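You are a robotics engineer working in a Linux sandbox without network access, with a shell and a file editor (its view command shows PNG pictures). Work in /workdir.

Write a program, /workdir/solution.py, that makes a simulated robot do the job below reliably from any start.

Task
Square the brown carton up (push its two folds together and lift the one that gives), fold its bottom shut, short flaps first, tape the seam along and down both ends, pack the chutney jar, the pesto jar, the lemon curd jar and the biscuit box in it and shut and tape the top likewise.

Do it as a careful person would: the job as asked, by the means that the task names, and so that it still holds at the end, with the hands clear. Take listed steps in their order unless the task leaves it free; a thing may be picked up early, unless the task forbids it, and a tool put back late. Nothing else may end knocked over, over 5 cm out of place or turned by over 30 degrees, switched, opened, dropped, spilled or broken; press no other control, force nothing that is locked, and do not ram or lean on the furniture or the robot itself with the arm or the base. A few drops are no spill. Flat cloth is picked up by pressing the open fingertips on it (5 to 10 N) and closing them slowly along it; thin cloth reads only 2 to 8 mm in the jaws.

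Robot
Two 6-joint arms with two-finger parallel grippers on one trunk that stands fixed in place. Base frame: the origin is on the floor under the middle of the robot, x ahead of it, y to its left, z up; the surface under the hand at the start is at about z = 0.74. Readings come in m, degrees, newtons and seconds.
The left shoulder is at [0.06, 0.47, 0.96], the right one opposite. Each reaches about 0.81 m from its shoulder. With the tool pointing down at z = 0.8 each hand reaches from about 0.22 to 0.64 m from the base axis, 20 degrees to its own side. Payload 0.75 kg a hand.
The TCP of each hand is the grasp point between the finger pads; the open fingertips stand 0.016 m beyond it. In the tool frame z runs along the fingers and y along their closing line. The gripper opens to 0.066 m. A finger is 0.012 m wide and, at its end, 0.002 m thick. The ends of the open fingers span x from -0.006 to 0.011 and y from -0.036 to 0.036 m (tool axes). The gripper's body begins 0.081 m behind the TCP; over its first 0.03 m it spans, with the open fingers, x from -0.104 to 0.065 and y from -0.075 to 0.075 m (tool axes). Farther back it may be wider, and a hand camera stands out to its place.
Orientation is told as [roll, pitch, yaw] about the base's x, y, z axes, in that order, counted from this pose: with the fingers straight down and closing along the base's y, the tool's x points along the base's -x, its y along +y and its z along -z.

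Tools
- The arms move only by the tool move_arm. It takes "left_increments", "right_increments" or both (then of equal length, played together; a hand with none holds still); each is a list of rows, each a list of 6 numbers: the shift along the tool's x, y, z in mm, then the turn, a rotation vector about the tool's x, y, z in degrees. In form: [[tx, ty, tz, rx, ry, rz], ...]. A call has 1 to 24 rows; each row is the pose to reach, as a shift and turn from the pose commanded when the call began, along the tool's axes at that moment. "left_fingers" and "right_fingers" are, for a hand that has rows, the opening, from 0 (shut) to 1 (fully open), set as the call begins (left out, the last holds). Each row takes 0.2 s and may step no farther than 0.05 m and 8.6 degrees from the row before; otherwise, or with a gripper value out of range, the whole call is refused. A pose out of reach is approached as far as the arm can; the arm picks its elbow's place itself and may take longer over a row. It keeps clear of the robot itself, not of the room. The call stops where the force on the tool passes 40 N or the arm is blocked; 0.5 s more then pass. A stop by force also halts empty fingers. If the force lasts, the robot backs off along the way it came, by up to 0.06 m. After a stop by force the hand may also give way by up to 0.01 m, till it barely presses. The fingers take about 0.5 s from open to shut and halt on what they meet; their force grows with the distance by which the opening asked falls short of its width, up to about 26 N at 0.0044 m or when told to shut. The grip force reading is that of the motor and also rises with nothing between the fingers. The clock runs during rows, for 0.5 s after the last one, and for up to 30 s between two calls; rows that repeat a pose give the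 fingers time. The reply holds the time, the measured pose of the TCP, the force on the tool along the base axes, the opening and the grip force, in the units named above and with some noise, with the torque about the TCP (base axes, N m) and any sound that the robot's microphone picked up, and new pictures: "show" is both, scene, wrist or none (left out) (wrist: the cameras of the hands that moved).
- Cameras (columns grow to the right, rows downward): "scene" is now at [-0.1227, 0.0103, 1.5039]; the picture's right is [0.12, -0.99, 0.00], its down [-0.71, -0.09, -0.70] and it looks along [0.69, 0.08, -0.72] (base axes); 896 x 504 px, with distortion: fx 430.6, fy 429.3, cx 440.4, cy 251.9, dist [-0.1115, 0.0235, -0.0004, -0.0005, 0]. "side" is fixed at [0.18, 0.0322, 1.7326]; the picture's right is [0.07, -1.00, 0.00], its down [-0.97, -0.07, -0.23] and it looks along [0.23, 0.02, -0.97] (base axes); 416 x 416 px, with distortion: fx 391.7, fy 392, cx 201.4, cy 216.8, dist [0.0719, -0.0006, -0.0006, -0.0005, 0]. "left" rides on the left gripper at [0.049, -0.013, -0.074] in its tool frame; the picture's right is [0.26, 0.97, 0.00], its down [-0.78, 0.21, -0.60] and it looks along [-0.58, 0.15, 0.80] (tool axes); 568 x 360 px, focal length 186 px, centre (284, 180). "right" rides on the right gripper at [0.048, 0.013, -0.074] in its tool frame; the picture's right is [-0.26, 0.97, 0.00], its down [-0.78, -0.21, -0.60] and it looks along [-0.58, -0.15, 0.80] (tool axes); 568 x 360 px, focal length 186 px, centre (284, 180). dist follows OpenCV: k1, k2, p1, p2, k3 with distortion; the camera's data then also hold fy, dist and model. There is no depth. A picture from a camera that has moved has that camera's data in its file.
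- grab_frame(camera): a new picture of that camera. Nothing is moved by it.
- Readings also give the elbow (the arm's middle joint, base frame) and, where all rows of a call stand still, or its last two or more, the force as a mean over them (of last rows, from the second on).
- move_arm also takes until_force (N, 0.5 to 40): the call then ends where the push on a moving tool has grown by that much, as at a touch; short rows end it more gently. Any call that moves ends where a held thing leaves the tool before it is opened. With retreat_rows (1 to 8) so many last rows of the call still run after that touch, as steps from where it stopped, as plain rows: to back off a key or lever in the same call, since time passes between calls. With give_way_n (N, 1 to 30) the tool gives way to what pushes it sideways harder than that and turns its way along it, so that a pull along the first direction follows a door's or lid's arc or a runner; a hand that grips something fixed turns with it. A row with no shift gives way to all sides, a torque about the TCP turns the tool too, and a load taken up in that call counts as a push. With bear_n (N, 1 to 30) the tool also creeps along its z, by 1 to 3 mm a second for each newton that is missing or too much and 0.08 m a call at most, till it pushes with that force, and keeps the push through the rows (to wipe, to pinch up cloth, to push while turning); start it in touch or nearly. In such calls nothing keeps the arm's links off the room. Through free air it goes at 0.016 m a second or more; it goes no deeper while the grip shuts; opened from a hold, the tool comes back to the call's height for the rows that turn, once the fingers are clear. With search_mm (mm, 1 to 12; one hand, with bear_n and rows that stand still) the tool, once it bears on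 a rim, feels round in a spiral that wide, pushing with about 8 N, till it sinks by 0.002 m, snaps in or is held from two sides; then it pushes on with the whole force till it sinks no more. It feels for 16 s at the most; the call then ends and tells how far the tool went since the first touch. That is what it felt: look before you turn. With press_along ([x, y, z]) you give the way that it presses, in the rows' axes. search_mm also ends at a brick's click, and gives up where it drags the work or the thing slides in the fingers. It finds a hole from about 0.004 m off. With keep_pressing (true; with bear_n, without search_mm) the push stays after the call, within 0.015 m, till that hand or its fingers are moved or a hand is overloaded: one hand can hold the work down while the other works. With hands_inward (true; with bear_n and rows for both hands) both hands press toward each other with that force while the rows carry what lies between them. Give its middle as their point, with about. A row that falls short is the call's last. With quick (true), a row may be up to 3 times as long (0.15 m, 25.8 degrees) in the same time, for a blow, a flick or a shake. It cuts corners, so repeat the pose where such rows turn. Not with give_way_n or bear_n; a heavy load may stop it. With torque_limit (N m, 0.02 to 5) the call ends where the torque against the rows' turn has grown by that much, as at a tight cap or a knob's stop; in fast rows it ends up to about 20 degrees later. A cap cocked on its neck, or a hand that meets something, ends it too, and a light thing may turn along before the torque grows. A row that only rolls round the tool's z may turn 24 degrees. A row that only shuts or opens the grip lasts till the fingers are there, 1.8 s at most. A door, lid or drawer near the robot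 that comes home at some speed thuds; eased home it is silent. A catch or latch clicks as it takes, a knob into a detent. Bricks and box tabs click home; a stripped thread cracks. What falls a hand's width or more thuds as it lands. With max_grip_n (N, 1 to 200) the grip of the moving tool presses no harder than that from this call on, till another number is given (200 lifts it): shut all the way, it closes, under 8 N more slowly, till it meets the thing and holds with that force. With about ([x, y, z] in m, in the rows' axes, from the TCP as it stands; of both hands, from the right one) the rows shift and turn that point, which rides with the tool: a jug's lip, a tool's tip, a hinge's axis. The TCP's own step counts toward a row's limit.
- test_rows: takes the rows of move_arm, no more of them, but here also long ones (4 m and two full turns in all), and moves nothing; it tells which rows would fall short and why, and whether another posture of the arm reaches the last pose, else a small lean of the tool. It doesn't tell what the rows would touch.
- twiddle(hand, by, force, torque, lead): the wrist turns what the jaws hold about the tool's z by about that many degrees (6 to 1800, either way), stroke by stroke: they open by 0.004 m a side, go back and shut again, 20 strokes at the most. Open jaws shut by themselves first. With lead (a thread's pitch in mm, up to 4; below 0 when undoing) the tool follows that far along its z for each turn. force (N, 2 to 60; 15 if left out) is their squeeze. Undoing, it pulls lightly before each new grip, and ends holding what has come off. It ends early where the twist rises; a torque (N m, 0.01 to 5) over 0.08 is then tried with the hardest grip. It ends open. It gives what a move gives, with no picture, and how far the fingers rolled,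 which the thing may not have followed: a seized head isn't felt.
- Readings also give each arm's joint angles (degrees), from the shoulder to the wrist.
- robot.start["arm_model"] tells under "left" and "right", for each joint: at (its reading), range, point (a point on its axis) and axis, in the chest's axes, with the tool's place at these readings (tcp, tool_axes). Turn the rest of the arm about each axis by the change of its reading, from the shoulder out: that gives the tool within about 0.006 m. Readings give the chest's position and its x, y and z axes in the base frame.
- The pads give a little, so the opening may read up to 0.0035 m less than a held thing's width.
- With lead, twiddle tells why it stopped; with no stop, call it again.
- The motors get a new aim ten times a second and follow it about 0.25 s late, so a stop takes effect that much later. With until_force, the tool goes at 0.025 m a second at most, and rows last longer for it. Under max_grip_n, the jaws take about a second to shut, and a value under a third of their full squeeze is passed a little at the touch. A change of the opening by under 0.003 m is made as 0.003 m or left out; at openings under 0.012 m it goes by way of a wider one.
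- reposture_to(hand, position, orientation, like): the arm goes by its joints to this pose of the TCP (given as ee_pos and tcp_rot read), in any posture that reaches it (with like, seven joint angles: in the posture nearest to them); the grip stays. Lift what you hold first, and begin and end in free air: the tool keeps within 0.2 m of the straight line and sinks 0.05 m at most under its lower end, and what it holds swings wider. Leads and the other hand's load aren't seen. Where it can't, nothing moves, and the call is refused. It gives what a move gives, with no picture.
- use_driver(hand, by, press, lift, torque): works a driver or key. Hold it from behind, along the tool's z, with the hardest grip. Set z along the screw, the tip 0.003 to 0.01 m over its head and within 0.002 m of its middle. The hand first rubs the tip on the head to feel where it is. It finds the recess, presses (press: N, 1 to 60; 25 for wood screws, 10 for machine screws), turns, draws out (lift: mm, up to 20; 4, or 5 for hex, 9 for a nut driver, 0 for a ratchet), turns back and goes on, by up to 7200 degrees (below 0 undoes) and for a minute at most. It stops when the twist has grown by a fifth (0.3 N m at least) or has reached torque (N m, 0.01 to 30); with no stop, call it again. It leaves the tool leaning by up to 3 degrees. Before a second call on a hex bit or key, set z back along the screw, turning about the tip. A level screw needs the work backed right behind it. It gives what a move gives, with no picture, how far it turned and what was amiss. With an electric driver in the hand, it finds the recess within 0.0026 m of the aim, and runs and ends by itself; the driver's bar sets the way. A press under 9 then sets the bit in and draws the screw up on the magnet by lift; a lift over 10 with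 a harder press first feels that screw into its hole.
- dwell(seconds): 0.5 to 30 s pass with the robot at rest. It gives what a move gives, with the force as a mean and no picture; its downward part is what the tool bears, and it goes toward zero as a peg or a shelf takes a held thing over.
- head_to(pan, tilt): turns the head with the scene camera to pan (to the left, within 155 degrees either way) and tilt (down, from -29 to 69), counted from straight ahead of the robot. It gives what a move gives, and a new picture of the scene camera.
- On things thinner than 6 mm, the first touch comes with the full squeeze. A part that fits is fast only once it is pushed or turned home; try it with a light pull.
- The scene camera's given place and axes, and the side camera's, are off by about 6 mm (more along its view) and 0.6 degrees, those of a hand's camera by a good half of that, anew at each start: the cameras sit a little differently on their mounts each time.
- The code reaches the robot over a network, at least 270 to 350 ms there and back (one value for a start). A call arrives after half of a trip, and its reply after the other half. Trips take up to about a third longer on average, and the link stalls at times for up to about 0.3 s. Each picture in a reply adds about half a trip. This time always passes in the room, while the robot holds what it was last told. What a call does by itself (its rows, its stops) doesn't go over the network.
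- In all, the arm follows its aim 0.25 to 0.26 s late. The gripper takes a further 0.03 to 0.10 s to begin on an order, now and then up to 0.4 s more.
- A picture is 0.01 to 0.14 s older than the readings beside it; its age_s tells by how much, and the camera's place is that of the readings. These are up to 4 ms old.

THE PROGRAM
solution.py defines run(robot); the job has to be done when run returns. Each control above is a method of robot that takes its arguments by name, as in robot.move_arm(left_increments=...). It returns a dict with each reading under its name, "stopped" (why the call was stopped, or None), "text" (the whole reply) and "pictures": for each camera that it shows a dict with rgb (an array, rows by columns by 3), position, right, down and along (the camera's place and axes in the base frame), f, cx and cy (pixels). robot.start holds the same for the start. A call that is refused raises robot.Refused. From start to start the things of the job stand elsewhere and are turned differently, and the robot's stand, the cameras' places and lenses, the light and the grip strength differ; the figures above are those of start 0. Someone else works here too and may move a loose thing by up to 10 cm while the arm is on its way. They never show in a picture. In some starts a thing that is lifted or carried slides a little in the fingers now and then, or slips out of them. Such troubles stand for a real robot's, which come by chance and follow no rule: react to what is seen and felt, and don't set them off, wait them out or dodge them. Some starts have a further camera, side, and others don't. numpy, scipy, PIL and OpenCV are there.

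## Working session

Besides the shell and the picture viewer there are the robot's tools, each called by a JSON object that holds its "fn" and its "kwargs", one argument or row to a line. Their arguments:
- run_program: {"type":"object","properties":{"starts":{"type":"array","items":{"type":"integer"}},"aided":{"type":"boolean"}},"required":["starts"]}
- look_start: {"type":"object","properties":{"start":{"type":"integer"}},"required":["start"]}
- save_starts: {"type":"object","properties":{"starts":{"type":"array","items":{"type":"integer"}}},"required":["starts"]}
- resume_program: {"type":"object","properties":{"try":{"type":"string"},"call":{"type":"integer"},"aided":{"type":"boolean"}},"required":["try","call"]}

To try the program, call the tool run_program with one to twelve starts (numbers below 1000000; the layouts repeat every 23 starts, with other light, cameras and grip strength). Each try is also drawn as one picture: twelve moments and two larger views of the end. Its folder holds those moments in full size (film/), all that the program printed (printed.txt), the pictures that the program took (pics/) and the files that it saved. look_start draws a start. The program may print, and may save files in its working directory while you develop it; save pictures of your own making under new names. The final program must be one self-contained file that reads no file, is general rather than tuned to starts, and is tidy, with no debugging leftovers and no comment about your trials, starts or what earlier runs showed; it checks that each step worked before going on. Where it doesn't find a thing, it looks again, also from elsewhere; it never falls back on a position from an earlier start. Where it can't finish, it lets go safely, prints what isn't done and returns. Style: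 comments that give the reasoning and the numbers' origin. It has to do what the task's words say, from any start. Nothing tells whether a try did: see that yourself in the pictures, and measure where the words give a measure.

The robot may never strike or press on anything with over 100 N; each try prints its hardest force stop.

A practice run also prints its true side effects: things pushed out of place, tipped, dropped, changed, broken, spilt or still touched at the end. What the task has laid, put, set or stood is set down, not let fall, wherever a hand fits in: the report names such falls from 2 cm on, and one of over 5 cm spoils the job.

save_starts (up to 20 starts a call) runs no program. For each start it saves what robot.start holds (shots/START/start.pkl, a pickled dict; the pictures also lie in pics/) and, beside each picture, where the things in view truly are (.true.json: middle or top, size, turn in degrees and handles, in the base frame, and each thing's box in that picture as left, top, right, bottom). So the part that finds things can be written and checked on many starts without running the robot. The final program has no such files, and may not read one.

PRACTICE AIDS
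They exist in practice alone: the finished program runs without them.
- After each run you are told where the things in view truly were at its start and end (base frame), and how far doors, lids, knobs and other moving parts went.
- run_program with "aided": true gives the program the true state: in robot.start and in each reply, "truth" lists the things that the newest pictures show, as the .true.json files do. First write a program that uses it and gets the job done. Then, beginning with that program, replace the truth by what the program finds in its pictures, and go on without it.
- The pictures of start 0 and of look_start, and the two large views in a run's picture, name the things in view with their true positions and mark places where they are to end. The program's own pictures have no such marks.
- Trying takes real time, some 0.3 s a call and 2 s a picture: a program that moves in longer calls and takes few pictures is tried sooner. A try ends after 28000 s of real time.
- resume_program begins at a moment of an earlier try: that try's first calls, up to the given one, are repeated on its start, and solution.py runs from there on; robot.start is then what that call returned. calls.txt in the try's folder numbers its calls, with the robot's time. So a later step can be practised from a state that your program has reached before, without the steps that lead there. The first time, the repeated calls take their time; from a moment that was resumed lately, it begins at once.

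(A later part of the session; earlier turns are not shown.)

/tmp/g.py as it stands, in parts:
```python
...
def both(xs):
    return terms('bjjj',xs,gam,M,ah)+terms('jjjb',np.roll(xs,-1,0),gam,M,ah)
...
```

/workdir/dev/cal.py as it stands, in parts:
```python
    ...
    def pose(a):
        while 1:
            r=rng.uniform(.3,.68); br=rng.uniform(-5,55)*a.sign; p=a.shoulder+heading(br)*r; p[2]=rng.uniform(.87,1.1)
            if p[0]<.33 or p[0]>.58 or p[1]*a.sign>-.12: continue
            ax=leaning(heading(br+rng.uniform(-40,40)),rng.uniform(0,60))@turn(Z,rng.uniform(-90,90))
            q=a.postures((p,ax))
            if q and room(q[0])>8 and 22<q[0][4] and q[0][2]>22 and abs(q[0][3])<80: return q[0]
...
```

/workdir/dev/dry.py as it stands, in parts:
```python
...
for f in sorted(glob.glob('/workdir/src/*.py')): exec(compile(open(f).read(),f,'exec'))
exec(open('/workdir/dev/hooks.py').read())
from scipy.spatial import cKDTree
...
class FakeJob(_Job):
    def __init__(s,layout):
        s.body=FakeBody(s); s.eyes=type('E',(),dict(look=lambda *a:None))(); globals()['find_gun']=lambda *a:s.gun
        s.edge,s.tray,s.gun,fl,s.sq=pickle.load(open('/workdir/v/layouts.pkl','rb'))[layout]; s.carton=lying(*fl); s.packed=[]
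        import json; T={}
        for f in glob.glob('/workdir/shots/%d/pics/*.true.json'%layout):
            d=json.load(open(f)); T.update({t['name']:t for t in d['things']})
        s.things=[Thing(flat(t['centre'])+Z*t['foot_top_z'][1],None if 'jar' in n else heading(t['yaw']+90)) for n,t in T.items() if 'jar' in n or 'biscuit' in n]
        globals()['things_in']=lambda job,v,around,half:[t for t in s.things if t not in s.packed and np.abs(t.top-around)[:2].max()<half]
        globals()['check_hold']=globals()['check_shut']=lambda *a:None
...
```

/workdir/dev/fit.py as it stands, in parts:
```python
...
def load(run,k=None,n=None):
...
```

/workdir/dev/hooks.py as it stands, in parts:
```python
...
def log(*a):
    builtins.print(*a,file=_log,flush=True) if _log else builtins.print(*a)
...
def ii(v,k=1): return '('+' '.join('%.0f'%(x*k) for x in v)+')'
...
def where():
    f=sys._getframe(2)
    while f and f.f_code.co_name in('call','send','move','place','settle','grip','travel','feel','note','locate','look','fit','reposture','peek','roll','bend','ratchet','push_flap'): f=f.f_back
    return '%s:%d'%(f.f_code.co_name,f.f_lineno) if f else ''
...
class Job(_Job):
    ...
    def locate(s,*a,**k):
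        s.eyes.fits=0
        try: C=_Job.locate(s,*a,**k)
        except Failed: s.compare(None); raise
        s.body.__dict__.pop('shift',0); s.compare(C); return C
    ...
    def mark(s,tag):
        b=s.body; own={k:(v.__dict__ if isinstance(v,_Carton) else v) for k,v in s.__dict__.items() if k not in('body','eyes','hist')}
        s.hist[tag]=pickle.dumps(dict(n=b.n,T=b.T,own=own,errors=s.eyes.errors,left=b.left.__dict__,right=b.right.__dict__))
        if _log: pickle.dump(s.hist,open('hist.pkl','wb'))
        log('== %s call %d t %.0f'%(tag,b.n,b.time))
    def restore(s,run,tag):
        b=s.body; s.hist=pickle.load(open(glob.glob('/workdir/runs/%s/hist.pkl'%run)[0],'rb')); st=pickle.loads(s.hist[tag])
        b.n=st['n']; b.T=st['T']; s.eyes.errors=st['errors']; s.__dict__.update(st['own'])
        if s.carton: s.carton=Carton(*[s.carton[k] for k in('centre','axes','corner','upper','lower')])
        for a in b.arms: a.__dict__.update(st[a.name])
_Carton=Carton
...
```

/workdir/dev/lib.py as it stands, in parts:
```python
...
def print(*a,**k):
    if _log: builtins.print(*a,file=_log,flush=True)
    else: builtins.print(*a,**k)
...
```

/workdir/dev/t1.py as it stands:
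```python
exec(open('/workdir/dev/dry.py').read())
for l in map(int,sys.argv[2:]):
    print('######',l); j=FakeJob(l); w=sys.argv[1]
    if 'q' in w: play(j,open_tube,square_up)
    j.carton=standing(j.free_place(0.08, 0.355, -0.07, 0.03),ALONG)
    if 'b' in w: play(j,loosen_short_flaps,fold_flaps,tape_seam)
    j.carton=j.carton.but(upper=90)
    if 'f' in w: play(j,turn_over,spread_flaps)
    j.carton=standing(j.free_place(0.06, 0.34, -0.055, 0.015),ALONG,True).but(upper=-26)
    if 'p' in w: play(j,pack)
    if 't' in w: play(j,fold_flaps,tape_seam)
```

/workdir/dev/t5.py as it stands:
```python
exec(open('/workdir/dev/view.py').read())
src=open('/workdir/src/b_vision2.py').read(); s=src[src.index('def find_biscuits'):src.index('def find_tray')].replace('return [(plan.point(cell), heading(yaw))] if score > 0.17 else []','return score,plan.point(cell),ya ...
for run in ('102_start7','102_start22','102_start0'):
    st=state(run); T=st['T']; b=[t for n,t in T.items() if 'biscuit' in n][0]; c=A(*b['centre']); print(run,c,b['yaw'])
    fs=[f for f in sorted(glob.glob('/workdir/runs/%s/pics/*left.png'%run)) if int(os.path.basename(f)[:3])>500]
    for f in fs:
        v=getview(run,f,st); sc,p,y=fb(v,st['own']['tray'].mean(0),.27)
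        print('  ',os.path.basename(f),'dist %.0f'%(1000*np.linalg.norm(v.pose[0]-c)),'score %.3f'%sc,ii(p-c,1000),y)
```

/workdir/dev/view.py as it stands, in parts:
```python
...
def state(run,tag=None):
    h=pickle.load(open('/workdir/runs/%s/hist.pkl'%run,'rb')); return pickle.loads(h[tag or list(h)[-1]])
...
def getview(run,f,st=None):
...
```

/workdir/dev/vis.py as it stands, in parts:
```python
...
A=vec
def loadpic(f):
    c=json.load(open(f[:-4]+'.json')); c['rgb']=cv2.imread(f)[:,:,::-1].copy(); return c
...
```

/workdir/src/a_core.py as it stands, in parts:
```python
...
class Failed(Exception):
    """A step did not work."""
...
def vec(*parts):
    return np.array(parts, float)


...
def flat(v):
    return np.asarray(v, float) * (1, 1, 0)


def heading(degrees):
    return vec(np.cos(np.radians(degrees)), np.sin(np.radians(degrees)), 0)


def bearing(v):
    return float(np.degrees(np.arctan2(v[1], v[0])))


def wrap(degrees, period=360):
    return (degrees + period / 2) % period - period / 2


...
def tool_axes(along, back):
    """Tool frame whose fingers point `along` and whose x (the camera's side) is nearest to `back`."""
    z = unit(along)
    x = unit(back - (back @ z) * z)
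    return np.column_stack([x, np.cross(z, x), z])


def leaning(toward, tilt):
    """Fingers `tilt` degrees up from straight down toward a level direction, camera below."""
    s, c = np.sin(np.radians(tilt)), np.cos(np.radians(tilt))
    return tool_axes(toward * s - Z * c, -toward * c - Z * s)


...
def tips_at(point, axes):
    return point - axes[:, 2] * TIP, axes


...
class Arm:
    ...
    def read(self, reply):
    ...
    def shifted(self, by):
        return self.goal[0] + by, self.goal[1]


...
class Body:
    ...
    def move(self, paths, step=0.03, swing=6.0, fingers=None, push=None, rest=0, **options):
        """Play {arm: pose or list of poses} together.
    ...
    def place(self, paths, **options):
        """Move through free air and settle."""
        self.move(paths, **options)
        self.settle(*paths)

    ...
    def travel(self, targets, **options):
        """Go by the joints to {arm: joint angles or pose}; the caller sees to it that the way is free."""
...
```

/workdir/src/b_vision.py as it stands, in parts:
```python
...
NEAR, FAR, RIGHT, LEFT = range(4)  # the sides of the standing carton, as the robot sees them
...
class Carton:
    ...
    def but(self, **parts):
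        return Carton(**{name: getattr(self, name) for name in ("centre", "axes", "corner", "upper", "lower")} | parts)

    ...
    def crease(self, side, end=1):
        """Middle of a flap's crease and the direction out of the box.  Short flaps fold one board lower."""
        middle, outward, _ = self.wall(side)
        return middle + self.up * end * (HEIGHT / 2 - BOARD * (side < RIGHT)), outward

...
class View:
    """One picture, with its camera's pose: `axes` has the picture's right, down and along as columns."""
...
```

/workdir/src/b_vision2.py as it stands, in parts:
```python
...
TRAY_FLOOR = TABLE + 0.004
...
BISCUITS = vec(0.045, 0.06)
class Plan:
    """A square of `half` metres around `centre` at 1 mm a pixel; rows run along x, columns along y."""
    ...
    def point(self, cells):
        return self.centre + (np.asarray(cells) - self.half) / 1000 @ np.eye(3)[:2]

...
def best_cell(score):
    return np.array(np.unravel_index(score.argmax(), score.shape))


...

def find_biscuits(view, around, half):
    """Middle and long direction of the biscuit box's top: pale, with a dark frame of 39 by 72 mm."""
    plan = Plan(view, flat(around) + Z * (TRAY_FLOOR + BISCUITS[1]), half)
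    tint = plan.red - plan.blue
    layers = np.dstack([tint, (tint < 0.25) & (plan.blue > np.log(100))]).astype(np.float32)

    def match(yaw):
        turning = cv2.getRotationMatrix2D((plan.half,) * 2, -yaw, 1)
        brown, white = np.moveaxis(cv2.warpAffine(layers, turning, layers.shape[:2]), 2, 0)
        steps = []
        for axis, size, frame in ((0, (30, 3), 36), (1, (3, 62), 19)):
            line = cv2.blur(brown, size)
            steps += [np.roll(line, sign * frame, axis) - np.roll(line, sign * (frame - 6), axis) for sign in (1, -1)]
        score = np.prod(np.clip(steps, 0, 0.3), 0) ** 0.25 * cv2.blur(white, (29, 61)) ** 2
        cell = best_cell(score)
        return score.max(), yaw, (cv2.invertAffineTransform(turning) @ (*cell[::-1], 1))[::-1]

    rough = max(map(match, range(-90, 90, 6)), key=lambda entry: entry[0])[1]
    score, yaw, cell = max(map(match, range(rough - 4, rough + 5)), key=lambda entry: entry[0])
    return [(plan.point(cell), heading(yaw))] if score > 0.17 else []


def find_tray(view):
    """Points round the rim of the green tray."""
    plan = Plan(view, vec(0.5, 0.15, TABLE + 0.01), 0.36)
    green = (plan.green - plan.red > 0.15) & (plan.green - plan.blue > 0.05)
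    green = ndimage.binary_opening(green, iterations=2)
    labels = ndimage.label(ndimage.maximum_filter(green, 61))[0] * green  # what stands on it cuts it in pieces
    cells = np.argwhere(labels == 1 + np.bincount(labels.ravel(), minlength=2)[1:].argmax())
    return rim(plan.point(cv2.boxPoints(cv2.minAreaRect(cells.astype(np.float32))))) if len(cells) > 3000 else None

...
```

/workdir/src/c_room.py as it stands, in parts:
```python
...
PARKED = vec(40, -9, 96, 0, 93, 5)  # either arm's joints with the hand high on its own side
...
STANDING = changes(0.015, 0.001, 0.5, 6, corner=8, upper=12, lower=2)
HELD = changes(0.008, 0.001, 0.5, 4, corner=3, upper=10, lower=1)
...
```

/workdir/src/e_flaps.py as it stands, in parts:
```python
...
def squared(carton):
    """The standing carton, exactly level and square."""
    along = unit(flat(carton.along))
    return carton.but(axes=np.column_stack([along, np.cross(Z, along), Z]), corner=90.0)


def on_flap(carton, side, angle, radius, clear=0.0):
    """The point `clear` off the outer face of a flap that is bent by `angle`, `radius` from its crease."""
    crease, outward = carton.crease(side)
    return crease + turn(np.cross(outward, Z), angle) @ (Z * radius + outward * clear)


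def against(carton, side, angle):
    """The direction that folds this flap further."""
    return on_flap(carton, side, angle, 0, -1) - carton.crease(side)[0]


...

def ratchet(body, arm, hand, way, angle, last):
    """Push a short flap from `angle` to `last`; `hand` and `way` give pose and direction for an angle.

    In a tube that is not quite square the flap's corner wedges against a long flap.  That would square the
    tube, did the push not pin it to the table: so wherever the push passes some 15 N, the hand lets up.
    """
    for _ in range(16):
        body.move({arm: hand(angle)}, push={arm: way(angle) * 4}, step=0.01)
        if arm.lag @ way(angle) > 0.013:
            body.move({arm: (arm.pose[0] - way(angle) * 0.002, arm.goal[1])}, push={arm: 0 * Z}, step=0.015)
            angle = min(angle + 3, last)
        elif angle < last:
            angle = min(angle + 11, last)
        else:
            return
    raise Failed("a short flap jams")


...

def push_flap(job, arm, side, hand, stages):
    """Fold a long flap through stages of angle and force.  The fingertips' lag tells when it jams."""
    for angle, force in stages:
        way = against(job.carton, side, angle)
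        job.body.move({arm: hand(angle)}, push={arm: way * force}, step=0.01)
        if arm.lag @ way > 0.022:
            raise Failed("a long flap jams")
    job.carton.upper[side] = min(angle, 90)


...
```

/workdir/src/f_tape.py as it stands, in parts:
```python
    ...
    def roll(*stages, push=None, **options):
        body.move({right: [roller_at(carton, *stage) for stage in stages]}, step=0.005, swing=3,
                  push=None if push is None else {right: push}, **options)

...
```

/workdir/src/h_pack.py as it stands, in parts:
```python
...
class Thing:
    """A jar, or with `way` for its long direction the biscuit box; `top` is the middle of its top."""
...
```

View /workdir/v/m.png

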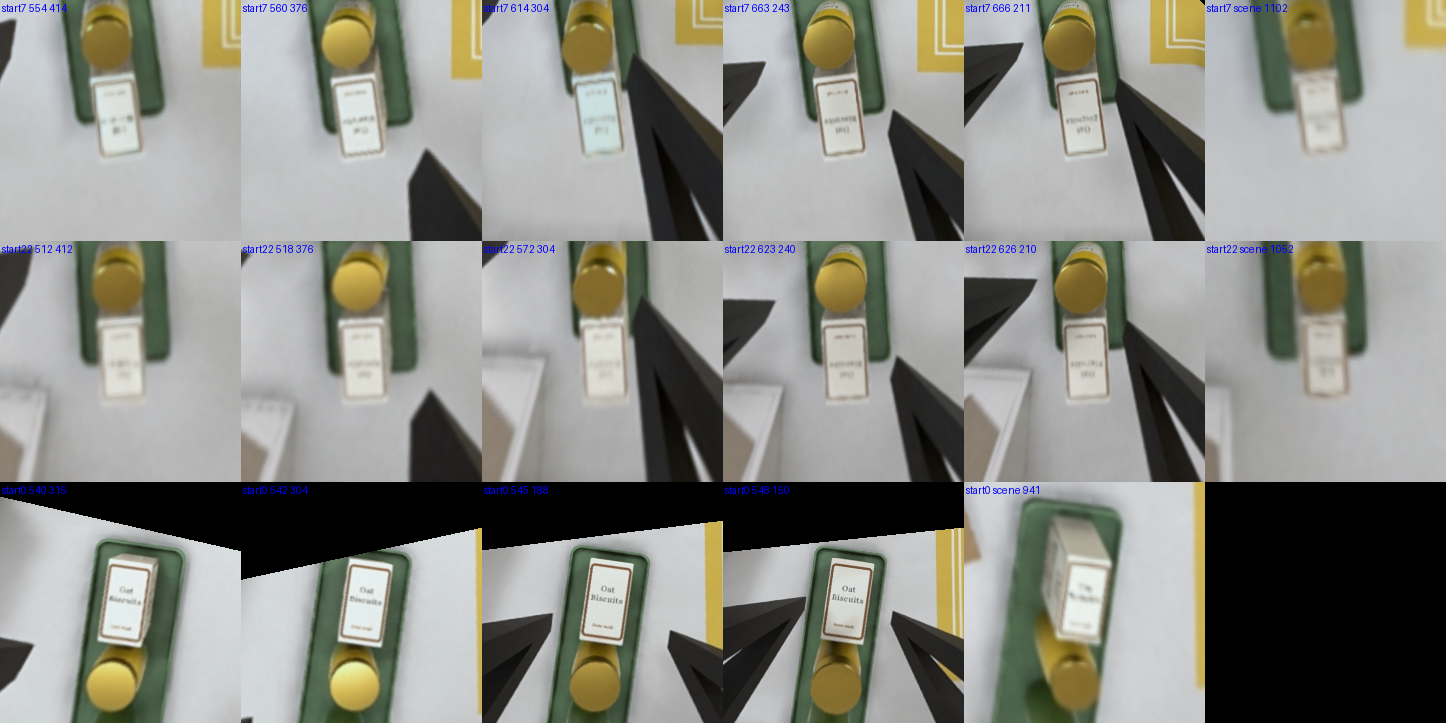

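```bash
cd /workdir && cat dev/vis.py | head -40; cat > dev/t6.py <<'E'
exec(open('/workdir/dev/view.py').read())
run='102_start0'; st=state(run); v=getview(run,'548_left',st)
(p,w),=find_biscuits(v,A(.447,.229,0),.1); pl=Plan(v,p,.06); M=cv2.getRotationMatrix2D((60,60),-bearing(w),1); b=cv2.warpAffine(pl.blue,M,(121,121))
print(np.round(b[35:85,60-26:60+27].mean(0),2)); print(np.round(b[60-46:60+47,48:73].mean(1),2))
E
python3 dev/t6.py
```

```text
import glob,pickle,json,sys,time
for f in sorted(glob.glob('/workdir/src/*.py')): exec(open(f).read())
np.set_printoptions(precision=1,suppress=True,linewidth=200)
A=vec
def loadpic(f):
    c=json.load(open(f[:-4]+'.json')); c['rgb']=cv2.imread(f)[:,:,::-1].copy(); return c
def true_carton(T,top=False):
    """Carton from the truth; frame: X = u (front wall left->right), Z toward the bottom flaps (or the top ones)."""
    g=lambda n:T.get('brown carton '+n)
    c=T['brown carton']; new=c.get('at',0)
    fresh=lambda n:g(n) is not None and g(n).get('at',0)>=new-1
    w=[n for n in('left wall','back wall','right wall') if fresh(n)] or ['left wall']
    up=unit(A(*g(w[0])['axis'])); corner=g(w[0])['now']; corner=180-corner if w[0]=='back wall' else corner
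    for n,sg in(('back bottom',1),('front top',1),('back top',-1),('front bottom',-1)):
        if fresh(n+' flap'): a=A(*g(n+' flap')['axis'])*sg; break
    else: a=heading(c['yaw'])
    a=unit(a-(a@up)*up); ax=np.column_stack([a,np.cross(up,a),up])
    ang=lambda e:[(g(n+' '+e+' flap') or {}).get('now',0) for n in('right','left','back','front')]
    C=Carton(np.zeros(3),ax,corner,ang('bottom'),ang('top')); C.centre=A(*c['centre'])-C.wall(LEFT)[0]
    if top:
        C=Carton(C.centre,ax*(-1,1,-1),180-corner,C.lower[[1,0,2,3]],C.upper[[1,0,2,3]])
    return C
def draw(v,C,scale=2,crop=None,reach=6):
    im=cv2.resize(v.rgb.clip(0,255).astype(np.uint8),None,fx=scale,fy=scale,interpolation=cv2.INTER_CUBIC)
    w,l,px,n=v.outline(C.boards())
    if len(w):
        d,c,_=v.edges(px,n,reach)
        for p,nn,dd,cc in zip(px,n,d,c):
            q=tuple(((p+.5)*scale).astype(int).tolist()); cv2.circle(im,q,1,(0,0,255) if cc>.3 else (255,0,0),-1)
            if cc>.3 and abs(dd)>1: cv2.line(im,q,tuple(((p+nn*dd+.5)*scale).astype(int).tolist()),(0,255,0))
    if crop: im=im[crop[1]*scale:crop[3]*scale,crop[0]*scale:crop[2]*scale]
    return im
def sheet(ims,cols=3,f='/workdir/v/m.png'):
    h=max(i.shape[0] for i in ims); w=max(i.shape[1] for i in ims); W=np.zeros((h*((len(ims)+cols-1)//cols),w*cols,3),np.uint8)
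    for k,i in enumerate(ims): W[k//cols*h:k//cols*h+i.shape[0],k%cols*w:k%cols*w+i.shape[1]]=i
    cv2.imwrite(f,W[:,:,::-1])
def campose(v,C,sig=(.02,8),reaches=(36,30,20,12,8,5,4,3,3)):
    """free camera pose against a known carton; returns twist (m, deg) about the camera, information, rms"""
    B=C.boards(); x=np.zeros(6); P0=np.diag(1/np.repeat(sig,3)**2.); base=v.pose; h=np.repeat((1e-4,.02),3)
    pose=lambda x:(base[0]+x[:3],spin(x[3:])@base[1])
[4.38 4.37 4.35 4.41 4.82 4.87 4.4  4.45 5.05 5.34 5.35 5.32 5.34 5.34 5.36 5.38 5.35 5.36 5.37 5.32 5.34 5.36 5.36 5.32 5.36 5.36 5.35 5.33 5.32 5.35 5.28 5.35 5.35 5.33 5.35 5.33 5.33 5.36 5.36
 5.34 5.35 5.36 5.38 5.34 4.95 4.4  4.49 4.74 4.44 4.22 4.21 4.21 4.2 ]
[4.04 4.19 4.24 4.23 4.34 5.03 5.36 5.37 5.36 5.33 4.88 4.21 4.45 5.21 5.36 5.36 5.37 5.37 5.37 5.38 5.38 5.39 5.39 5.4  5.4  5.41 5.41 5.41 5.41 5.41 5.41 5.39 5.32 5.28 5.28 5.27 5.3  5.39 5.41
 5.4  5.4  5.37 5.31 5.18 5.18 5.15 5.16 5.34 5.39 5.39 5.39 5.39 5.39 5.38 5.38 5.38 5.38 5.38 5.38 5.37 5.37 5.36 5.36 5.35 5.34 5.33 5.33 5.32 5.31 5.27 5.13 4.97 5.05 5.21 5.25 5.23 5.22 5.21
 5.21 5.19 5.   4.44 4.18 4.68 5.09 5.17 5.11 4.69 3.75 3.   2.87 2.9  2.97]
```

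```bash
cd /workdir && python3 - <<'E'
s=open('src/b_vision2.py').read()
a=s.index('def find_biscuits'); b=s.index('def find_tray')
new='''def find_biscuits(view, around, half):
    """Middle and long direction of the biscuit box's top: pale, with a dark frame of 39 by 72 mm round its name.

    Glare and blur take most of the frame's contrast, so only its shape counts.
    """
    plan = Plan(view, flat(around) + Z * (TRAY_FLOOR + BISCUITS[1]), half)
    pale = (plan.red - plan.blue < 0.28) & (plan.green - plan.red < 0.1) & (plan.blue > np.log(100))
    layers = np.dstack([cv2.GaussianBlur(plan.blue, (0, 0), 1), pale]).astype(np.float32)
    rows, columns = abs(np.mgrid[-39:40, -20:21])
    frame = np.exp(-(np.maximum(rows - 36, columns - 19.3) / 3) ** 2)
    pattern = -np.float32(frame + 0.25 * np.exp(-(rows / 9) ** 2 - (columns / 13) ** 2))

    def match(yaw):
        turning = cv2.getRotationMatrix2D((plan.half,) * 2, -yaw, 1)
        light, white = cv2.split(cv2.warpAffine(layers, turning, layers.shape[:2]))
        steps = []
        for axis, size, edge in ((0, (30, 3), 36), (1, (3, 62), 19)):
            line = cv2.blur(light, size)
            steps += [np.roll(line, sign * (edge - 7), axis) - np.roll(line, sign * edge, axis) for sign in (1, -1)]
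        shape = np.pad(cv2.matchTemplate(light, pattern, cv2.TM_CCOEFF_NORMED), ((39, 39), (20, 20)))
        score = shape * np.clip(np.min(steps, 0) / 0.04, 0, 1) * cv2.blur(white, (29, 61)) ** 2
        cell = best_cell(score)
        return score.max(), yaw, (cv2.invertAffineTransform(turning) @ (*cell[::-1], 1))[::-1]

    rough = max(map(match, range(-90, 90, 6)), key=lambda entry: entry[0])[1]
    score, yaw, cell = max(map(match, range(rough - 4, rough + 5)), key=lambda entry: entry[0])
    return [(plan.point(cell), heading(yaw))] if score > 0.45 else []


'''
open('src/b_vision2.py','w').write(s[:a]+new+s[b:])
E
sed -i 's/if score > 0.17 else/if score > 0.45 else/; s/ if int(os.path.basename(f)\[:3\])>500\]/ if int(os.path.basename(f)[:3])>500][::2]/' dev/t5.py; time python3 dev/t5.py
```

```text
102_start7 [0.698 0.165 0.774] -82.0
   552_left.png dist 430 score 0.900 (-3 -3 30) 7
   556_left.png dist 472 score 0.890 (-2 -3 30) 7
   560_left.png dist 376 score 0.882 (-2 -3 30) 8
   565_left.png dist 357 score 0.748 (-3 -5 30) 6
   601_left.png dist 431 score 0.880 (-2 -3 30) 7
   605_left.png dist 473 score 0.909 (-2 -3 30) 8
   609_left.png dist 375 score 0.883 (-2 -3 30) 8
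   614_left.png dist 304 score 0.874 (-3 -3 30) 7
   650_left.png dist 430 score 0.884 (-2 -3 30) 7
   654_left.png dist 472 score 0.894 (-3 -3 30) 7
   658_left.png dist 375 score 0.883 (-2 -3 30) 8
   663_left.png dist 243 score 0.817 (-2 -4 30) 8
   699_left.png dist 429 score 0.891 (-2 -3 30) 7
   703_left.png dist 473 score 0.906 (-2 -3 30) 8
   707_left.png dist 374 score 0.892 (-2 -3 30) 7
102_start22 [0.636 0.136 0.774] -87.0
   510_left.png dist 431 score 0.859 (1 2 30) 2
   514_left.png dist 474 score 0.882 (2 2 30) 3
   518_left.png dist 376 score 0.858 (1 2 30) 3
   523_left.png dist 348 score 0.629 (19 -91 30) -20
   559_left.png dist 431 score 0.869 (1 2 30) 3
   563_left.png dist 475 score 0.888 (2 2 30) 3
   567_left.png dist 374 score 0.877 (1 2 30) 3
   572_left.png dist 304 score 0.871 (1 2 30) 3
   610_left.png dist 430 score 0.877 (1 2 30) 2
   614_left.png dist 474 score 0.867 (2 2 30) 3
   618_left.png dist 375 score 0.876 (1 2 30) 3
   623_left.png dist 240 score 0.825 (1 2 30) 3
   661_left.png dist 431 score 0.856 (1 2 30) 2
   665_left.png dist 472 score 0.878 (2 2 30) 3
   669_left.png dist 376 score 0.878 (1 2 30) 3
102_start0 [0.447 0.229 0.774] 81.0
   540_left.png dist 315 score 0.885 (1 4 30) -8
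   545_left.png dist 188 score 0.880 (-0 4 30) -8
   583_left.png dist 313 score 0.543 (209 -196 30) -56
   588_left.png dist 178 score 0.569 (141 -81 30) -38
   622_left.png dist 315 score 0.568 (205 -123 30) 54
   627_left.png dist 179 score 0.552 (359 -177 30) -88
   663_left.png dist 314 score 0.573 (205 -123 30) 54
   668_left.png dist 220 score 0.419 (228 -211 30) 42
   680_left.png dist 199 score 0.628 (176 -103 30) -16
real	0m13.715s
user	0m18.871s
sys	0m0.450s
```

```bash
cd /workdir && cat > dev/t7.py <<'E'
exec(open('/workdir/dev/view.py').read())
src=open('/workdir/src/b_vision2.py').read(); s=src[src.index('def find_biscuits'):src.index('def find_tray')]; s=s[:s.rindex('return [')]+'return score,plan.point(cell),yaw\n'; exec(s.replace('find_biscuits','fb'))
for l in range(23):
    o=''
    for cam in('scene','left'):
        f=glob.glob('/workdir/shots/%d/pics/*%s.png'%(l,cam))[0]; T={t['name']:t for t in json.load(open(f[:-4]+'.true.json'))['things']}
        v=View(loadpic(f),cam); b=[t for n,t in T.items() if 'biscuit' in n]
        sc,p,y=fb(v,A(.52,.17,0),.27); o+='  %s %.2f %s'%(cam,sc,ii((p-A(*b[0]['centre']))[:2],1000)+' %.0f'%wrap(y-b[0]['yaw']-90,180) if b else 'unseen')
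    print(l,o)
E
python3 dev/t7.py
```

```text
0   scene 0.91 (-0 0) 2  left 0.78 (7 -3) 3
1   scene 0.89 (-13 -1) -1  left 0.67 (-20 -6) 1
2   scene 0.68 (-55 -97) -16  left 0.71 (-19 -9) -1
3   scene 0.90 (6 3) 0  left 0.80 (15 12) 0
4   scene 0.90 (11 4) -1  left 0.83 (11 -1) 1
5   scene 0.89 (10 -1) 1  left 0.85 (18 16) 0
6   scene 0.89 (12 2) 0  left 0.81 (-21 -10) -1
7   scene 0.89 (2 5) 0  left 0.50 (-167 132) -78
8   scene 0.91 (4 -3) 0  left 0.61 (-187 99) -40
9   scene 0.89 (-27 2) 0  left 0.52 (-123 206) 81
10   scene 0.88 (-18 -8) 1  left 0.53 (57 242) 0
11   scene 0.90 (-7 6) 0  left 0.84 (-6 2) 2
12   scene 0.87 (1 -4) 1  left 0.83 (-2 -5) -1
13   scene 0.88 (-9 -7) -1  left 0.86 (-3 6) 2
14   scene 0.63 (76 -70) 64  left 0.84 (1 4) -2
15   scene 0.87 (-14 -8) 1  left 0.85 (-4 -8) 2
16   scene 0.88 (-1 -5) -1  left 0.86 (21 2) 0
17   scene 0.90 (8 4) 0  left 0.85 (-9 -1) -3
18   scene 0.89 (5 0) 0  left 0.54 (107 106) 1
19   scene 0.90 (-12 -5) 0  left 0.60 (11 214) -5
20   scene 0.91 (5 -1) 0  left 0.80 (7 -0) -1
21   scene 0.86 (-10 -7) 0  left 0.88 (10 8) -2
22   scene 0.91 (-15 -5) 0  left 0.85 (5 2) 0
```

```bash
cd /workdir && sed -i 's/if score > 0.45 else \[\]/if score > 0.73 else []/' src/b_vision2.py && ./L 102 '^==|FAILED' | grep -E 'start|short|left_flap|FAILED|take_gun|lay_tape|pack'; grep -n 'fold_short' runs/102_start3/trace.txt | head -1; a=$(grep '== fold_short_flaps' runs/102_start3/log.txt | awk '{print $4}'); ./TR 102_start3 $a $((a+70)) | cut -c1-200
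```

```text
---- 102_start0
== loosen_short_flaps call 196 t 341
== fold_short_flaps call 215 t 375
== fold_left_flap call 278 t 438
== take_gun call 359 t 521
== lay_tape call 372 t 550
== pack call 512 t 803
FAILED 691 PicklingError("Can't pickle <class '<run_path>.Thing'>: import of module '<run_path>' failed") mark:1991
---- 102_start10
== loosen_short_flaps call 235 t 408
== fold_short_flaps call 254 t 443
== fold_left_flap call 332 t 519
== take_gun call 413 t 602
== lay_tape call 428 t 643
FAILED 496 Stopped('stopped in row 18 (right hand): the force on the tool passed its limit at 47 N (the readings are from after the stop); the commanded pose is now the measured one') return
---- 102_start22
== loosen_short_flaps call 161 t 300
== fold_short_flaps call 180 t 335
== fold_left_flap call 243 t 401
== take_gun call 324 t 487
== lay_tape call 337 t 518
== pack call 480 t 786
FAILED 643 Failed('not all things to pack are to be seen') pack:1898 pack_next:1886
---- 102_start3
== loosen_short_flaps call 165 t 294
== fold_short_flaps call 184 t 328
FAILED 252 Failed('the right hand does not come to rest between the short flaps') fold_short_flaps:1434
---- 102_start5
== loosen_short_flaps call 179 t 308
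== fold_short_flaps call 198 t 341
FAILED 252 Stopped('out of reach') fold_short_flaps:1427 ratchet:1386 move:281 send:307
---- 102_start7
== loosen_short_flaps call 202 t 353
== fold_short_flaps call 221 t 387
== fold_left_flap call 284 t 452
== take_gun call 365 t 535
== lay_tape call 380 t 576
== pack call 521 t 840
FAILED 680 Failed('not all things to pack are to be seen') pack:1898 pack_next:1886
140:186 fold_short_flaps:1417 r(419 -108 1022) lag(-1 -0 -0) F(-10 -10 -5) g66.0 q5 102

186 fold_short_flaps:1417 r(419 -108 1022) lag(-1 -0 -0) F(-10 -10 -5) T (356 -69 866) yaw 160 c81 u(15 14 -3 -4)
188 fold_short_flaps:1417 l(263 -35 1017) lag(1 2 1) F(-2 7 0) T (356 -69 866) yaw 160 c81 u(15 14 -3 -4)
190 fold_short_flaps:1418 l(264 -34 967) lag(1 0 1) F(-1 -1 3) r(419 -110 973) lag(-2 2 -2) F(11 11 3) T (356 -69 866) yaw 160 c81 u(15 14 -3 -4)
192 fold_short_flaps:1418 l(263 -34 966) lag(1 0 2) F(0 -6 0) r(417 -108 971) lag(0 0 1) F(10 11 3) T (356 -69 866) yaw 160 c81 u(15 14 -3 -4)
194 fold_short_flaps:1421 l(285 -39 961) lag(-2 -1 -1) F(-4 10 0) r(394 -99 965) lag(2 -2 2) F(12 9 2) T (356 -70 866) yaw 159 c81 u(26 26 -3 -4)
196 fold_short_flaps:1421 l(294 -46 954) lag(1 2 -2) F(-5 11 4) r(384 -96 958) lag(-0 1 -1) F(10 8 5) T (355 -73 866) yaw 159 c81 u(40 39 -4 -4)
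198 fold_short_flaps:1423 l(298 -49 949) lag(4 2 -3) F(-4 6 5) T (355 -73 866) yaw 159 c81 u(48 39 -7 -4)
200 fold_short_flaps:1423 l(301 -52 945) lag(6 2 -7) F(-4 -1 13) T (355 -74 866) yaw 159 c81 u(55 39 -9 -4)
202 fold_short_flaps:1423 l(303 -54 941) lag(8 4 -11) F(-6 4 18) T (355 -75 866) yaw 159 c81 u(63 40 -13 -4)
204 fold_short_flaps:1423 l(303 -59 939) lag(11 8 -18) F(-6 4 21) T (354 -79 866) yaw 159 c82 u(66 41 -14 -4)
206 fold_short_flaps:1423 l(299 -60 948) lag(3 1 -8) F(-1 4 -2) T (351 -78 866) yaw 160 c84 u(55 41 -4 -4)
208 fold_short_flaps:1423 l(314 -48 915) lag(-0 -3 3) F(2 -2 6) T (351 -74 866) yaw 158 c88 u(100 41 -4 -4)
210 fold_short_flaps:1423 l(315 -49 912) lag(-1 -2 5) F(1 -5 6) T (351 -74 866) yaw 158 c87 u(103 40 -4 -4)
215 fold_short_flaps:1427 r(366 -95 952) lag(1 -1 -1) F(9 8 4) T (332 -71 866) yaw 156 c87 u(101 40 -4 -5)
217 fold_short_flaps:1427 r(359 -91 944) lag(1 -2 -3) F(6 5 6) T (332 -71 866) yaw 156 c87 u(102 53 -4 -5)
219 fold_short_flaps:1427 r(353 -89 933) lag(3 -3 -4) F(2 3 7) T (332 -71 866) yaw 156 c87 u(102 68 -4 -5)
221 fold_short_flaps:1427 r(348 -87 914) lag(6 -4 3) F(0 1 6) T (332 -72 866) yaw 156 c87 u(102 90 -4 -5)
226 fold_short_flaps:1427 r(341 -95 938) lag(1 2 14) F(2 0 -12) T (328 -73 866) yaw 153 c88 u(101 65 -4 -5)
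228 fold_short_flaps:1427 r(338 -93 936) lag(-5 4 6) F(9 7 0) T (325 -73 867) yaw 153 c87 u(101 66 -4 -5)
230 fold_short_flaps:1427 r(329 -88 927) lag(1 1 2) F(1 0 3) T (319 -69 866) yaw 153 c87 u(100 77 -4 -5)
232 fold_short_flaps:1427 r(328 -86 915) lag(1 0 1) F(1 0 7) T (319 -68 866) yaw 153 c87 u(101 89 -4 -5)
235 fold_short_flaps:1427 r(326 -91 938) lag(5 0 14) F(-2 -3 -16) T (317 -68 866) yaw 152 c88 u(92 66 -4 -5)
237 fold_short_flaps:1427 r(326 -90 934) lag(-4 4 7) F(7 6 -5) T (315 -68 866) yaw 152 c88 u(94 69 -4 -5)
239 fold_short_flaps:1427 r(321 -87 927) lag(-2 3 3) F(3 1 6) T (315 -68 866) yaw 153 c88 u(98 77 -4 -5)
241 fold_short_flaps:1427 r(321 -85 919) lag(-4 2 -3) F(2 0 12) T (315 -66 866) yaw 153 c88 u(103 84 -4 -5)
244 fold_short_flaps:1427 r(321 -90 938) lag(5 1 13) F(-2 -4 -17) T (314 -68 866) yaw 153 c88 u(89 66 -4 -5)
246 fold_short_flaps:1427 r(321 -89 933) lag(-4 5 9) F(6 5 -4) T (313 -67 866) yaw 153 c88 u(92 71 -4 -5)
248 fold_short_flaps:1427 r(320 -87 926) lag(-7 6 3) F(4 -0 6) T (312 -65 866) yaw 153 c88 u(98 78 -4 -5)
250 fold_short_flaps:1427 r(320 -85 918) lag(-8 5 -2) F(4 -2 11) g64.8 T (313 -64 866) yaw 153 c88 u(102 86 -4 -5)
```

```bash
cd /workdir && python3 - <<'E'
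s=open('src/e_flaps.py').read()
a=s.index('def ratchet'); b=s.index('def push_flap')
new='''def on_short_flaps(body, carton, angle, reach):
    """Each hand's pose and its way to push: the left one's shut tips, which lead, on the near flap, and one of
    the right one's open fingers on the far flap, in the end `reach` from its crease.
    """
    lead = np.clip(1.2 * angle, angle, 92)
    near = on_flap(carton, NEAR, lead, np.interp(lead, (-42, -15, 30), (0.07, 0.06, 0.05)), 0.005)
    far = on_flap(carton, FAR, angle, np.interp(angle, (-42, -15, 45, 60), (0.066, 0.058, 0.058, reach)))
    poses = {body.left: tips_at(near, leaning(-carton.along, np.interp(lead, (-25, 30, 60, 90), (65, 40, 40, 50)))),
             body.right: tips_at(far + carton.axes @ vec(0.0345, 0.018, 0.002), tool_axes(-Z, carton.side))}
    return poses, {body.left: against(carton, NEAR, lead), body.right: against(carton, FAR, angle)}


def push_short_flaps(body, carton, angle, reach):
    """Push both short flaps from `angle` till they lie level.

    In a tube that is not quite square their corners wedge against the long flaps.  That would square the
    tube, did the push not pin it to the table: so wherever the push passes some 15 N, the hands let up.
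    """
    for _ in range(20):
        poses, ways = on_short_flaps(body, carton, angle, reach)
        body.move(poses, push={arm: way * 4 for arm, way in ways.items()}, step=0.01)
        if any(arm.lag @ way > 0.013 for arm, way in ways.items()):
            body.move({arm: (arm.pose[0] - way * 0.002, arm.goal[1]) for arm, way in ways.items()},
                      push=dict.fromkeys(ways, 0 * Z), step=0.015)
            angle = min(angle + 3, 88)
        elif angle < 88:
            angle = min(angle + (18 if angle < 30 else 10), 88)
        else:
            return
    raise Failed("the short flaps jam")


def fold_short_flaps(job):
    """Push the short flaps in against each other, which squares the tube, and leave the right hand holding both.

    Their edges end up 50 mm apart, and its open fingers span 70: it has to be within 5 mm of the middle.
    """
    body = job.body
    left, right = body.arms
    carton, reach = squared(job.locate(STANDING)), 0.066
    angle = min(*carton.upper[:2], 45) - 14
    poses = on_short_flaps(body, carton, angle, reach)[0]
    for arm in (right, left):
        body.travel({arm: (poses[arm][0] + Z * 0.05, poses[arm][1])}, fingers={arm: arm is right})
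    for tolerance in (0.004, 0.004, 0.005, 0.006):
        body.place(on_short_flaps(body, carton, angle, reach)[0], step=0.015)
        push_short_flaps(body, carton, angle + 18, reach)
        carton = squared(job.locate(HELD, guess=carton.but(upper=(100, 90, *carton.upper[2:]))))
        miss = (carton.mouth - right.tips) @ carton.along
        if abs(miss) < tolerance:
            break
        # From 65 degrees on the finger does not slide on its flap but drags the carton, so it has to let go.
        angle, reach = 40, np.clip(reach + miss / 2, 0.06, 0.07)
        stages = [on_short_flaps(body, carton, stage, reach)[0] for stage in (72, 56, angle)]
        body.move({arm: [poses[arm] for poses in stages] for arm in body.arms}, push=dict.fromkeys(body.arms, 0 * Z), step=0.012)
        carton = squared(job.locate(HELD, guess=carton.but(upper=(52, 48, *carton.upper[2:]))))
    else:
        raise Failed("the right hand does not come to rest between the short flaps")
    a = carton.along
    body.move({left: [left.shifted(Z * 0.03 + a * 0.02), left.shifted(Z * 0.11 + a * 0.08)]}, push={left: 0 * Z})
    body.move({right: right.shifted(-Z * 0.003)}, push={right: -Z * 5})
    body.move({left: left.shifted(Y * 0.12 + Z * 0.04)})
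    body.travel({left: PARKED})
    job.carton.upper[:2] = 90


'''
open('src/e_flaps.py','w').write(s[:a]+new+s[b:])
h=open('dev/hooks.py').read()
h=h.replace("'ratchet','push_flap')","'push_short_flaps','push_flap')")
h=h.replace("own={k:(v.__dict__ if isinstance(v,_Carton) else v)","own={k:(v.__dict__ if isinstance(v,_Carton) else [t.__dict__ for t in v] if k=='packed' else v)")
h=h.replace("        for a in b.arms: a.__dict__.update(st[a.name])","        s.packed=[Thing(t['top'],t['way']) for t in s.packed]\n        for a in b.arms: a.__dict__.update(st[a.name])")
open('dev/hooks.py','w').write(h)
E
python3 dev/t1.py bt 0 3 2>&1 | grep -v lay_tape | head -40
```

```text
###### 0
loosen_short_flaps:66 r   52   22   84  -23   53  -11 (442 -86 943) room 42 q5 51 step 6 rad 0.44  box 0.000
loosen_short_flaps:66 r   52   22   83   30   69  -24 (278 -26 943) room 41 q5 61 step 4 rad 0.44  box 0.005
== loosen_short_flaps done t 30
fold_short_flaps:118 l   77   29   78  -41   56   75 (298 -49 942) room 41 q5 56 step 1 rad 0.48 hh 0.004
fold_short_flaps:118 r   51   27   69    0   84  -19 (368 -94 953) room 41 q5 84 step 1 rad 0.49 hh 0.004
fold_short_flaps:118 l   78   29   81  -47   53   81 (303 -51 933) room 41 q5 53 step 3 rad 0.48 hh 0.005
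fold_short_flaps:118 r   52   26   72    0   82  -18 (358 -90 948) room 43 q5 82 step 1 rad 0.48 hh 0.005
fold_short_flaps:118 l   79   30   84  -54   51   89 (306 -52 923) room 40 q5 51 step 4 rad 0.48 hh 0.005
fold_short_flaps:118 r   52   26   74    0   80  -18 (354 -89 937) room 44 q5 80 step 1 rad 0.48 hh 0.005
fold_short_flaps:118 l   79   31   85  -58   50   93 (307 -52 916) room 39 q5 50 step 2 rad 0.47 hh 0.005
fold_short_flaps:118 r   53   26   75    0   78  -17 (351 -88 926) room 44 q5 78 step 1 rad 0.48 hh 0.005
fold_left_flap:170 l   37   36   84   88   69  -28 (373 -19 975) room 34 q5 69 step 1 rad 0.48 hh 0.010
fold_left_flap:170 l   38   37   84   88   68  -28 (370 -29 970) room 33 q5 68 step 1 rad 0.48 hh 0.008
fold_right_flap:194 r   39   16  100   34   48   43 (377 -96 920) room 54 q5 48 step 1 rad 0.41  box 0.001
== fold_flaps done t 124
== tape_seam done t 259
fold_short_flaps:118 l   79   30   89  -48   48   88 (278 -32 875) room 40 q5 48 step 1 rad 0.46 hh 0.010 box 0.017
fold_short_flaps:118 r   52   31   76    0   73  -18 (361 -82 884) room 39 q5 73 step 1 rad 0.49 hh 0.010
fold_short_flaps:118 l   79   32   89  -50   47   90 (284 -35 867) room 38 q5 47 step 1 rad 0.46 hh 0.005 box 0.007
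fold_short_flaps:118 r   53   30   78    0   72  -17 (351 -78 879) room 39 q5 72 step 1 rad 0.49 hh 0.005
fold_short_flaps:118 l   79   33   91  -57   46   98 (288 -36 858) room 37 q5 46 step 4 rad 0.46 hh 0.005 box 0.008
fold_short_flaps:118 r   54   30   79    0   70  -16 (342 -75 872) room 40 q5 70 step 1 rad 0.49 hh 0.005
fold_short_flaps:118 l   80   35   93  -66   46  106 (291 -37 847) room 35 q5 46 step 4 rad 0.46 hh 0.005 box 0.006
fold_short_flaps:118 r   55   31   81    0   69  -15 (338 -73 862) room 39 q5 69 step 1 rad 0.48 hh 0.005
fold_short_flaps:118 l   80   36   93  -68   46  109 (292 -37 843) room 34 q5 46 step 1 rad 0.46 hh 0.005 box 0.005 plat 0.017
fold_short_flaps:118 r   55   32   82    0   67  -15 (336 -73 850) room 38 q5 67 step 1 rad 0.48 hh 0.005
fold_left_flap:170 l   37   41   92   92   70  -41 (358 -4 902) room 29 q5 70 step 1 rad 0.46 hh 0.010
fold_left_flap:170 l   38   42   91   93   69  -41 (355 -14 897) room 28 q5 69 step 1 rad 0.46 hh 0.008 box 0.017
fold_right_flap:194 r   42   23  105   41   37   35 (362 -81 847) room 47 q5 37 step 1 rad 0.41  box 0.003
== fold_flaps done t 363
== tape_seam done t 499
###### 3
loosen_short_flaps:66 r   52   22   84  -23   53  -11 (442 -86 943) room 42 q5 51 step 6 rad 0.44  box 0.000
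loosen_short_flaps:66 r   52   22   83   30   69  -24 (278 -26 943) room 41 q5 61 step 4 rad 0.44  box 0.005
== loosen_short_flaps done t 30
fold_short_flaps:118 l   77   29   78  -41   56   75 (298 -49 942) room 41 q5 56 step 1 rad 0.48 hh 0.004
fold_short_flaps:118 r   51   27   69    0   84  -19 (368 -94 953) room 41 q5 84 step 1 rad 0.49 hh 0.004
fold_short_flaps:118 l   78   29   81  -47   53   81 (303 -51 933) room 41 q5 53 step 3 rad 0.48 hh 0.005
fold_short_flaps:118 r   52   26   72    0   82  -18 (358 -90 948) room 43 q5 82 step 1 rad 0.48 hh 0.005
```

```bash
cd /workdir && for s in 0 7 22 10; do grep gun runs/102_start$s/log.txt | grep seat; done; a=428; SED='s/T \([^|]*//' ./TR 102_start10 428 470 | cut -c1-220
```

```text
#371 gun i 42 40 40 tool(-1 -8 -4) seat 49.0 -9.8 gap 21.6
#379 gun i 45 42 42 tool(3 -2 -0) seat 49.7 -10.3 gap 21.8
#336 gun i 48 45 45 tool(1 -1 -4) seat 50.3 -10.1 gap 21.8
#427 gun  46 42 42 tool(0 -1 -12) seat 51.9 -10.3 gap 21.8

430 lay_tape:1621 r(545 -224 989) lag(-35 101 72) F(9 0 -3) g21.8 | roller(-225 6 69) read(-212 17 74) goal(-200 38 65) phi 131 136 102 tool(-1 -6 -18) seat 52.8 -9.8
432 lay_tape:1621 r(525 -239 977) lag(-0 -0 1) F(-1 1 -9) g21.8 | roller(-199 19 68) read(-202 40 63) goal(-200 38 65) phi 101 101 102 tool(-3 -3 -21) seat 53.6 -11.1
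434 lay_tape:1622 r(492 -180 869) lag(1 -0 7) F(2 -1 -2) g21.8 | roller(-144 -16 -45) read(-144 3 -45) goal(-145 -0 -38) phi 105 105 105 tool(-0 1 -19) seat 52.7 -11.1
436 lay_tape:1622 r(494 -177 875) lag(-1 -0 2) F(2 0 -7) g21.8 | roller(-145 -20 -39) read(-145 -0 -40) goal(-145 -0 -38) phi 105 105 105 tool(-1 -0 -19) seat 52.7 -10.9
438 lay_tape:1623 r(478 -169 874) lag(-1 -0 3) F(15 5 -2) g21.8 | roller(-127 -19 -41) read(-127 0 -40) goal(-128 -0 -38) phi 105 105 105 tool(0 -0 -19) seat 52.8 -11.1
440 lay_tape:1623 r(480 -169 875) lag(-0 -0 1) F(15 4 -1) g21.8 | roller(-129 -20 -39) read(-129 -1 -39) goal(-128 -0 -38) phi 105 105 105 tool(0 1 -19) seat 52.7 -11.1
442 lay_tape:1624 r(456 -159 876) lag(1 -0 0) F(16 2 -2) g22.4 | roller(-115 -18 -44) read(-103 1 -38) goal(-104 -0 -38) phi 101 105 105 tool(3 14 -19) seat 52.7 -14.9
444 lay_tape:1625 r(438 -140 939) lag(13 -16 0) F(-11 -3 -10) g21.8 | roller(-76 -27 24) read(-78 -6 25) goal(-104 -0 22) phi 107 107 105 tool(2 -1 -20) seat 53.0 -11.0
446 lay_tape:1626 r(445 -151 934) lag(-1 -0 3) F(13 6 1) g21.8 | roller(-92 -20 16) read(-90 -0 19) goal(-90 -0 22) phi 99 100 100 tool(3 2 -20) seat 53.0 -11.9
448 lay_tape:1627 r(445 -149 929) lag(1 1 -7) F(10 3 8) g21.8 | roller(-85 -22 15) read(-89 -2 15) goal(-90 -0 8) phi 101 100 100 tool(1 -4 -19) seat 52.6 -10.2
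450 lay_tape:1628 r(373 -111 929) lag(-2 3 -7) F(7 4 8) g21.8 | roller(-2 -22 15) read(-7 -2 15) goal(-5 -0 8) phi 102 100 100 tool(1 -6 -20) seat 52.8 -9.4
452 lay_tape:1631 l(342 89 963) lag(0 -1 1) F(4 -8 -2) | roller(1 -19 15) read(-7 3 14) goal(-10 6 8) phi 103 101 100 tool(0 -7 -23) seat 54.1 -9.2
454 lay_tape:1634 l(452 -31 954) lag(-0 -2 0) F(-13 8 -1) | roller(1 -19 15) read(-7 4 14) goal(-10 6 8) phi 103 101 100 tool(0 -7 -23) seat 54.1 -9.1
456 lay_tape:1635 l(425 -78 934) lag(3 1 1) F(-11 10 -0) | roller(1 -19 15) read(-7 4 14) goal(-10 6 8) phi 103 101 100 tool(0 -7 -23) seat 54.1 -9.1
458 lay_tape:1635 l(432 -77 934) lag(-4 -0 0) F(4 -3 3) | roller(1 -19 15) read(-7 4 14) goal(-10 6 8) phi 103 101 100 tool(0 -7 -24) seat 54.1 -9.1
460 lay_tape:1636 l(430 -78 928) lag(-2 1 -13) F(7 -5 21) | roller(3 -18 16) read(-7 4 14) goal(-10 6 8) phi 103 101 100 tool(0 -9 -23) seat 53.8 -8.5
462 lay_tape:1638 r(338 -91 930) lag(-148 81 -42) F(3 3 10) g21.8 | roller(34 -16 14) read(29 5 16) goal(90 12 8) phi 80 79 47 tool(2 -5 -21) seat 53.6 -10.2
464 lay_tape:1638 r(308 -81 923) lag(-49 26 -15) F(1 -7 1) g22.4 | roller(51 -8 12) read(59 11 9) goal(90 10 8) phi 51 55 47 tool(3 10 -18) seat 52.6 -14.9
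466 lay_tape:1638 r(284 -68 921) lag(-1 0 2) F(2 -8 -1) g22.7 | roller(78 -8 11) read(87 12 7) goal(90 10 8) phi 42 47 47 tool(4 10 -19) seat 53.0 -15.4
468 lay_tape:1639 r(243 -48 914) lag(3 -0 5) F(3 -9 -5) g21.8 | roller(137 -4 -8) read(132 16 0) goal(125 12 10) phi 36 35 33 tool(1 -9 -20) seat 53.4 -9.9
470 lay_tape:1640 r(244 -46 906) lag(1 -0 4) F(3 -10 -4) g21.8 | roller(135 -4 -19) read(132 15 -8) goal(130 13 0) phi 16 14 13 tool(-0 -8 -19) seat 52.9 -10.3
```

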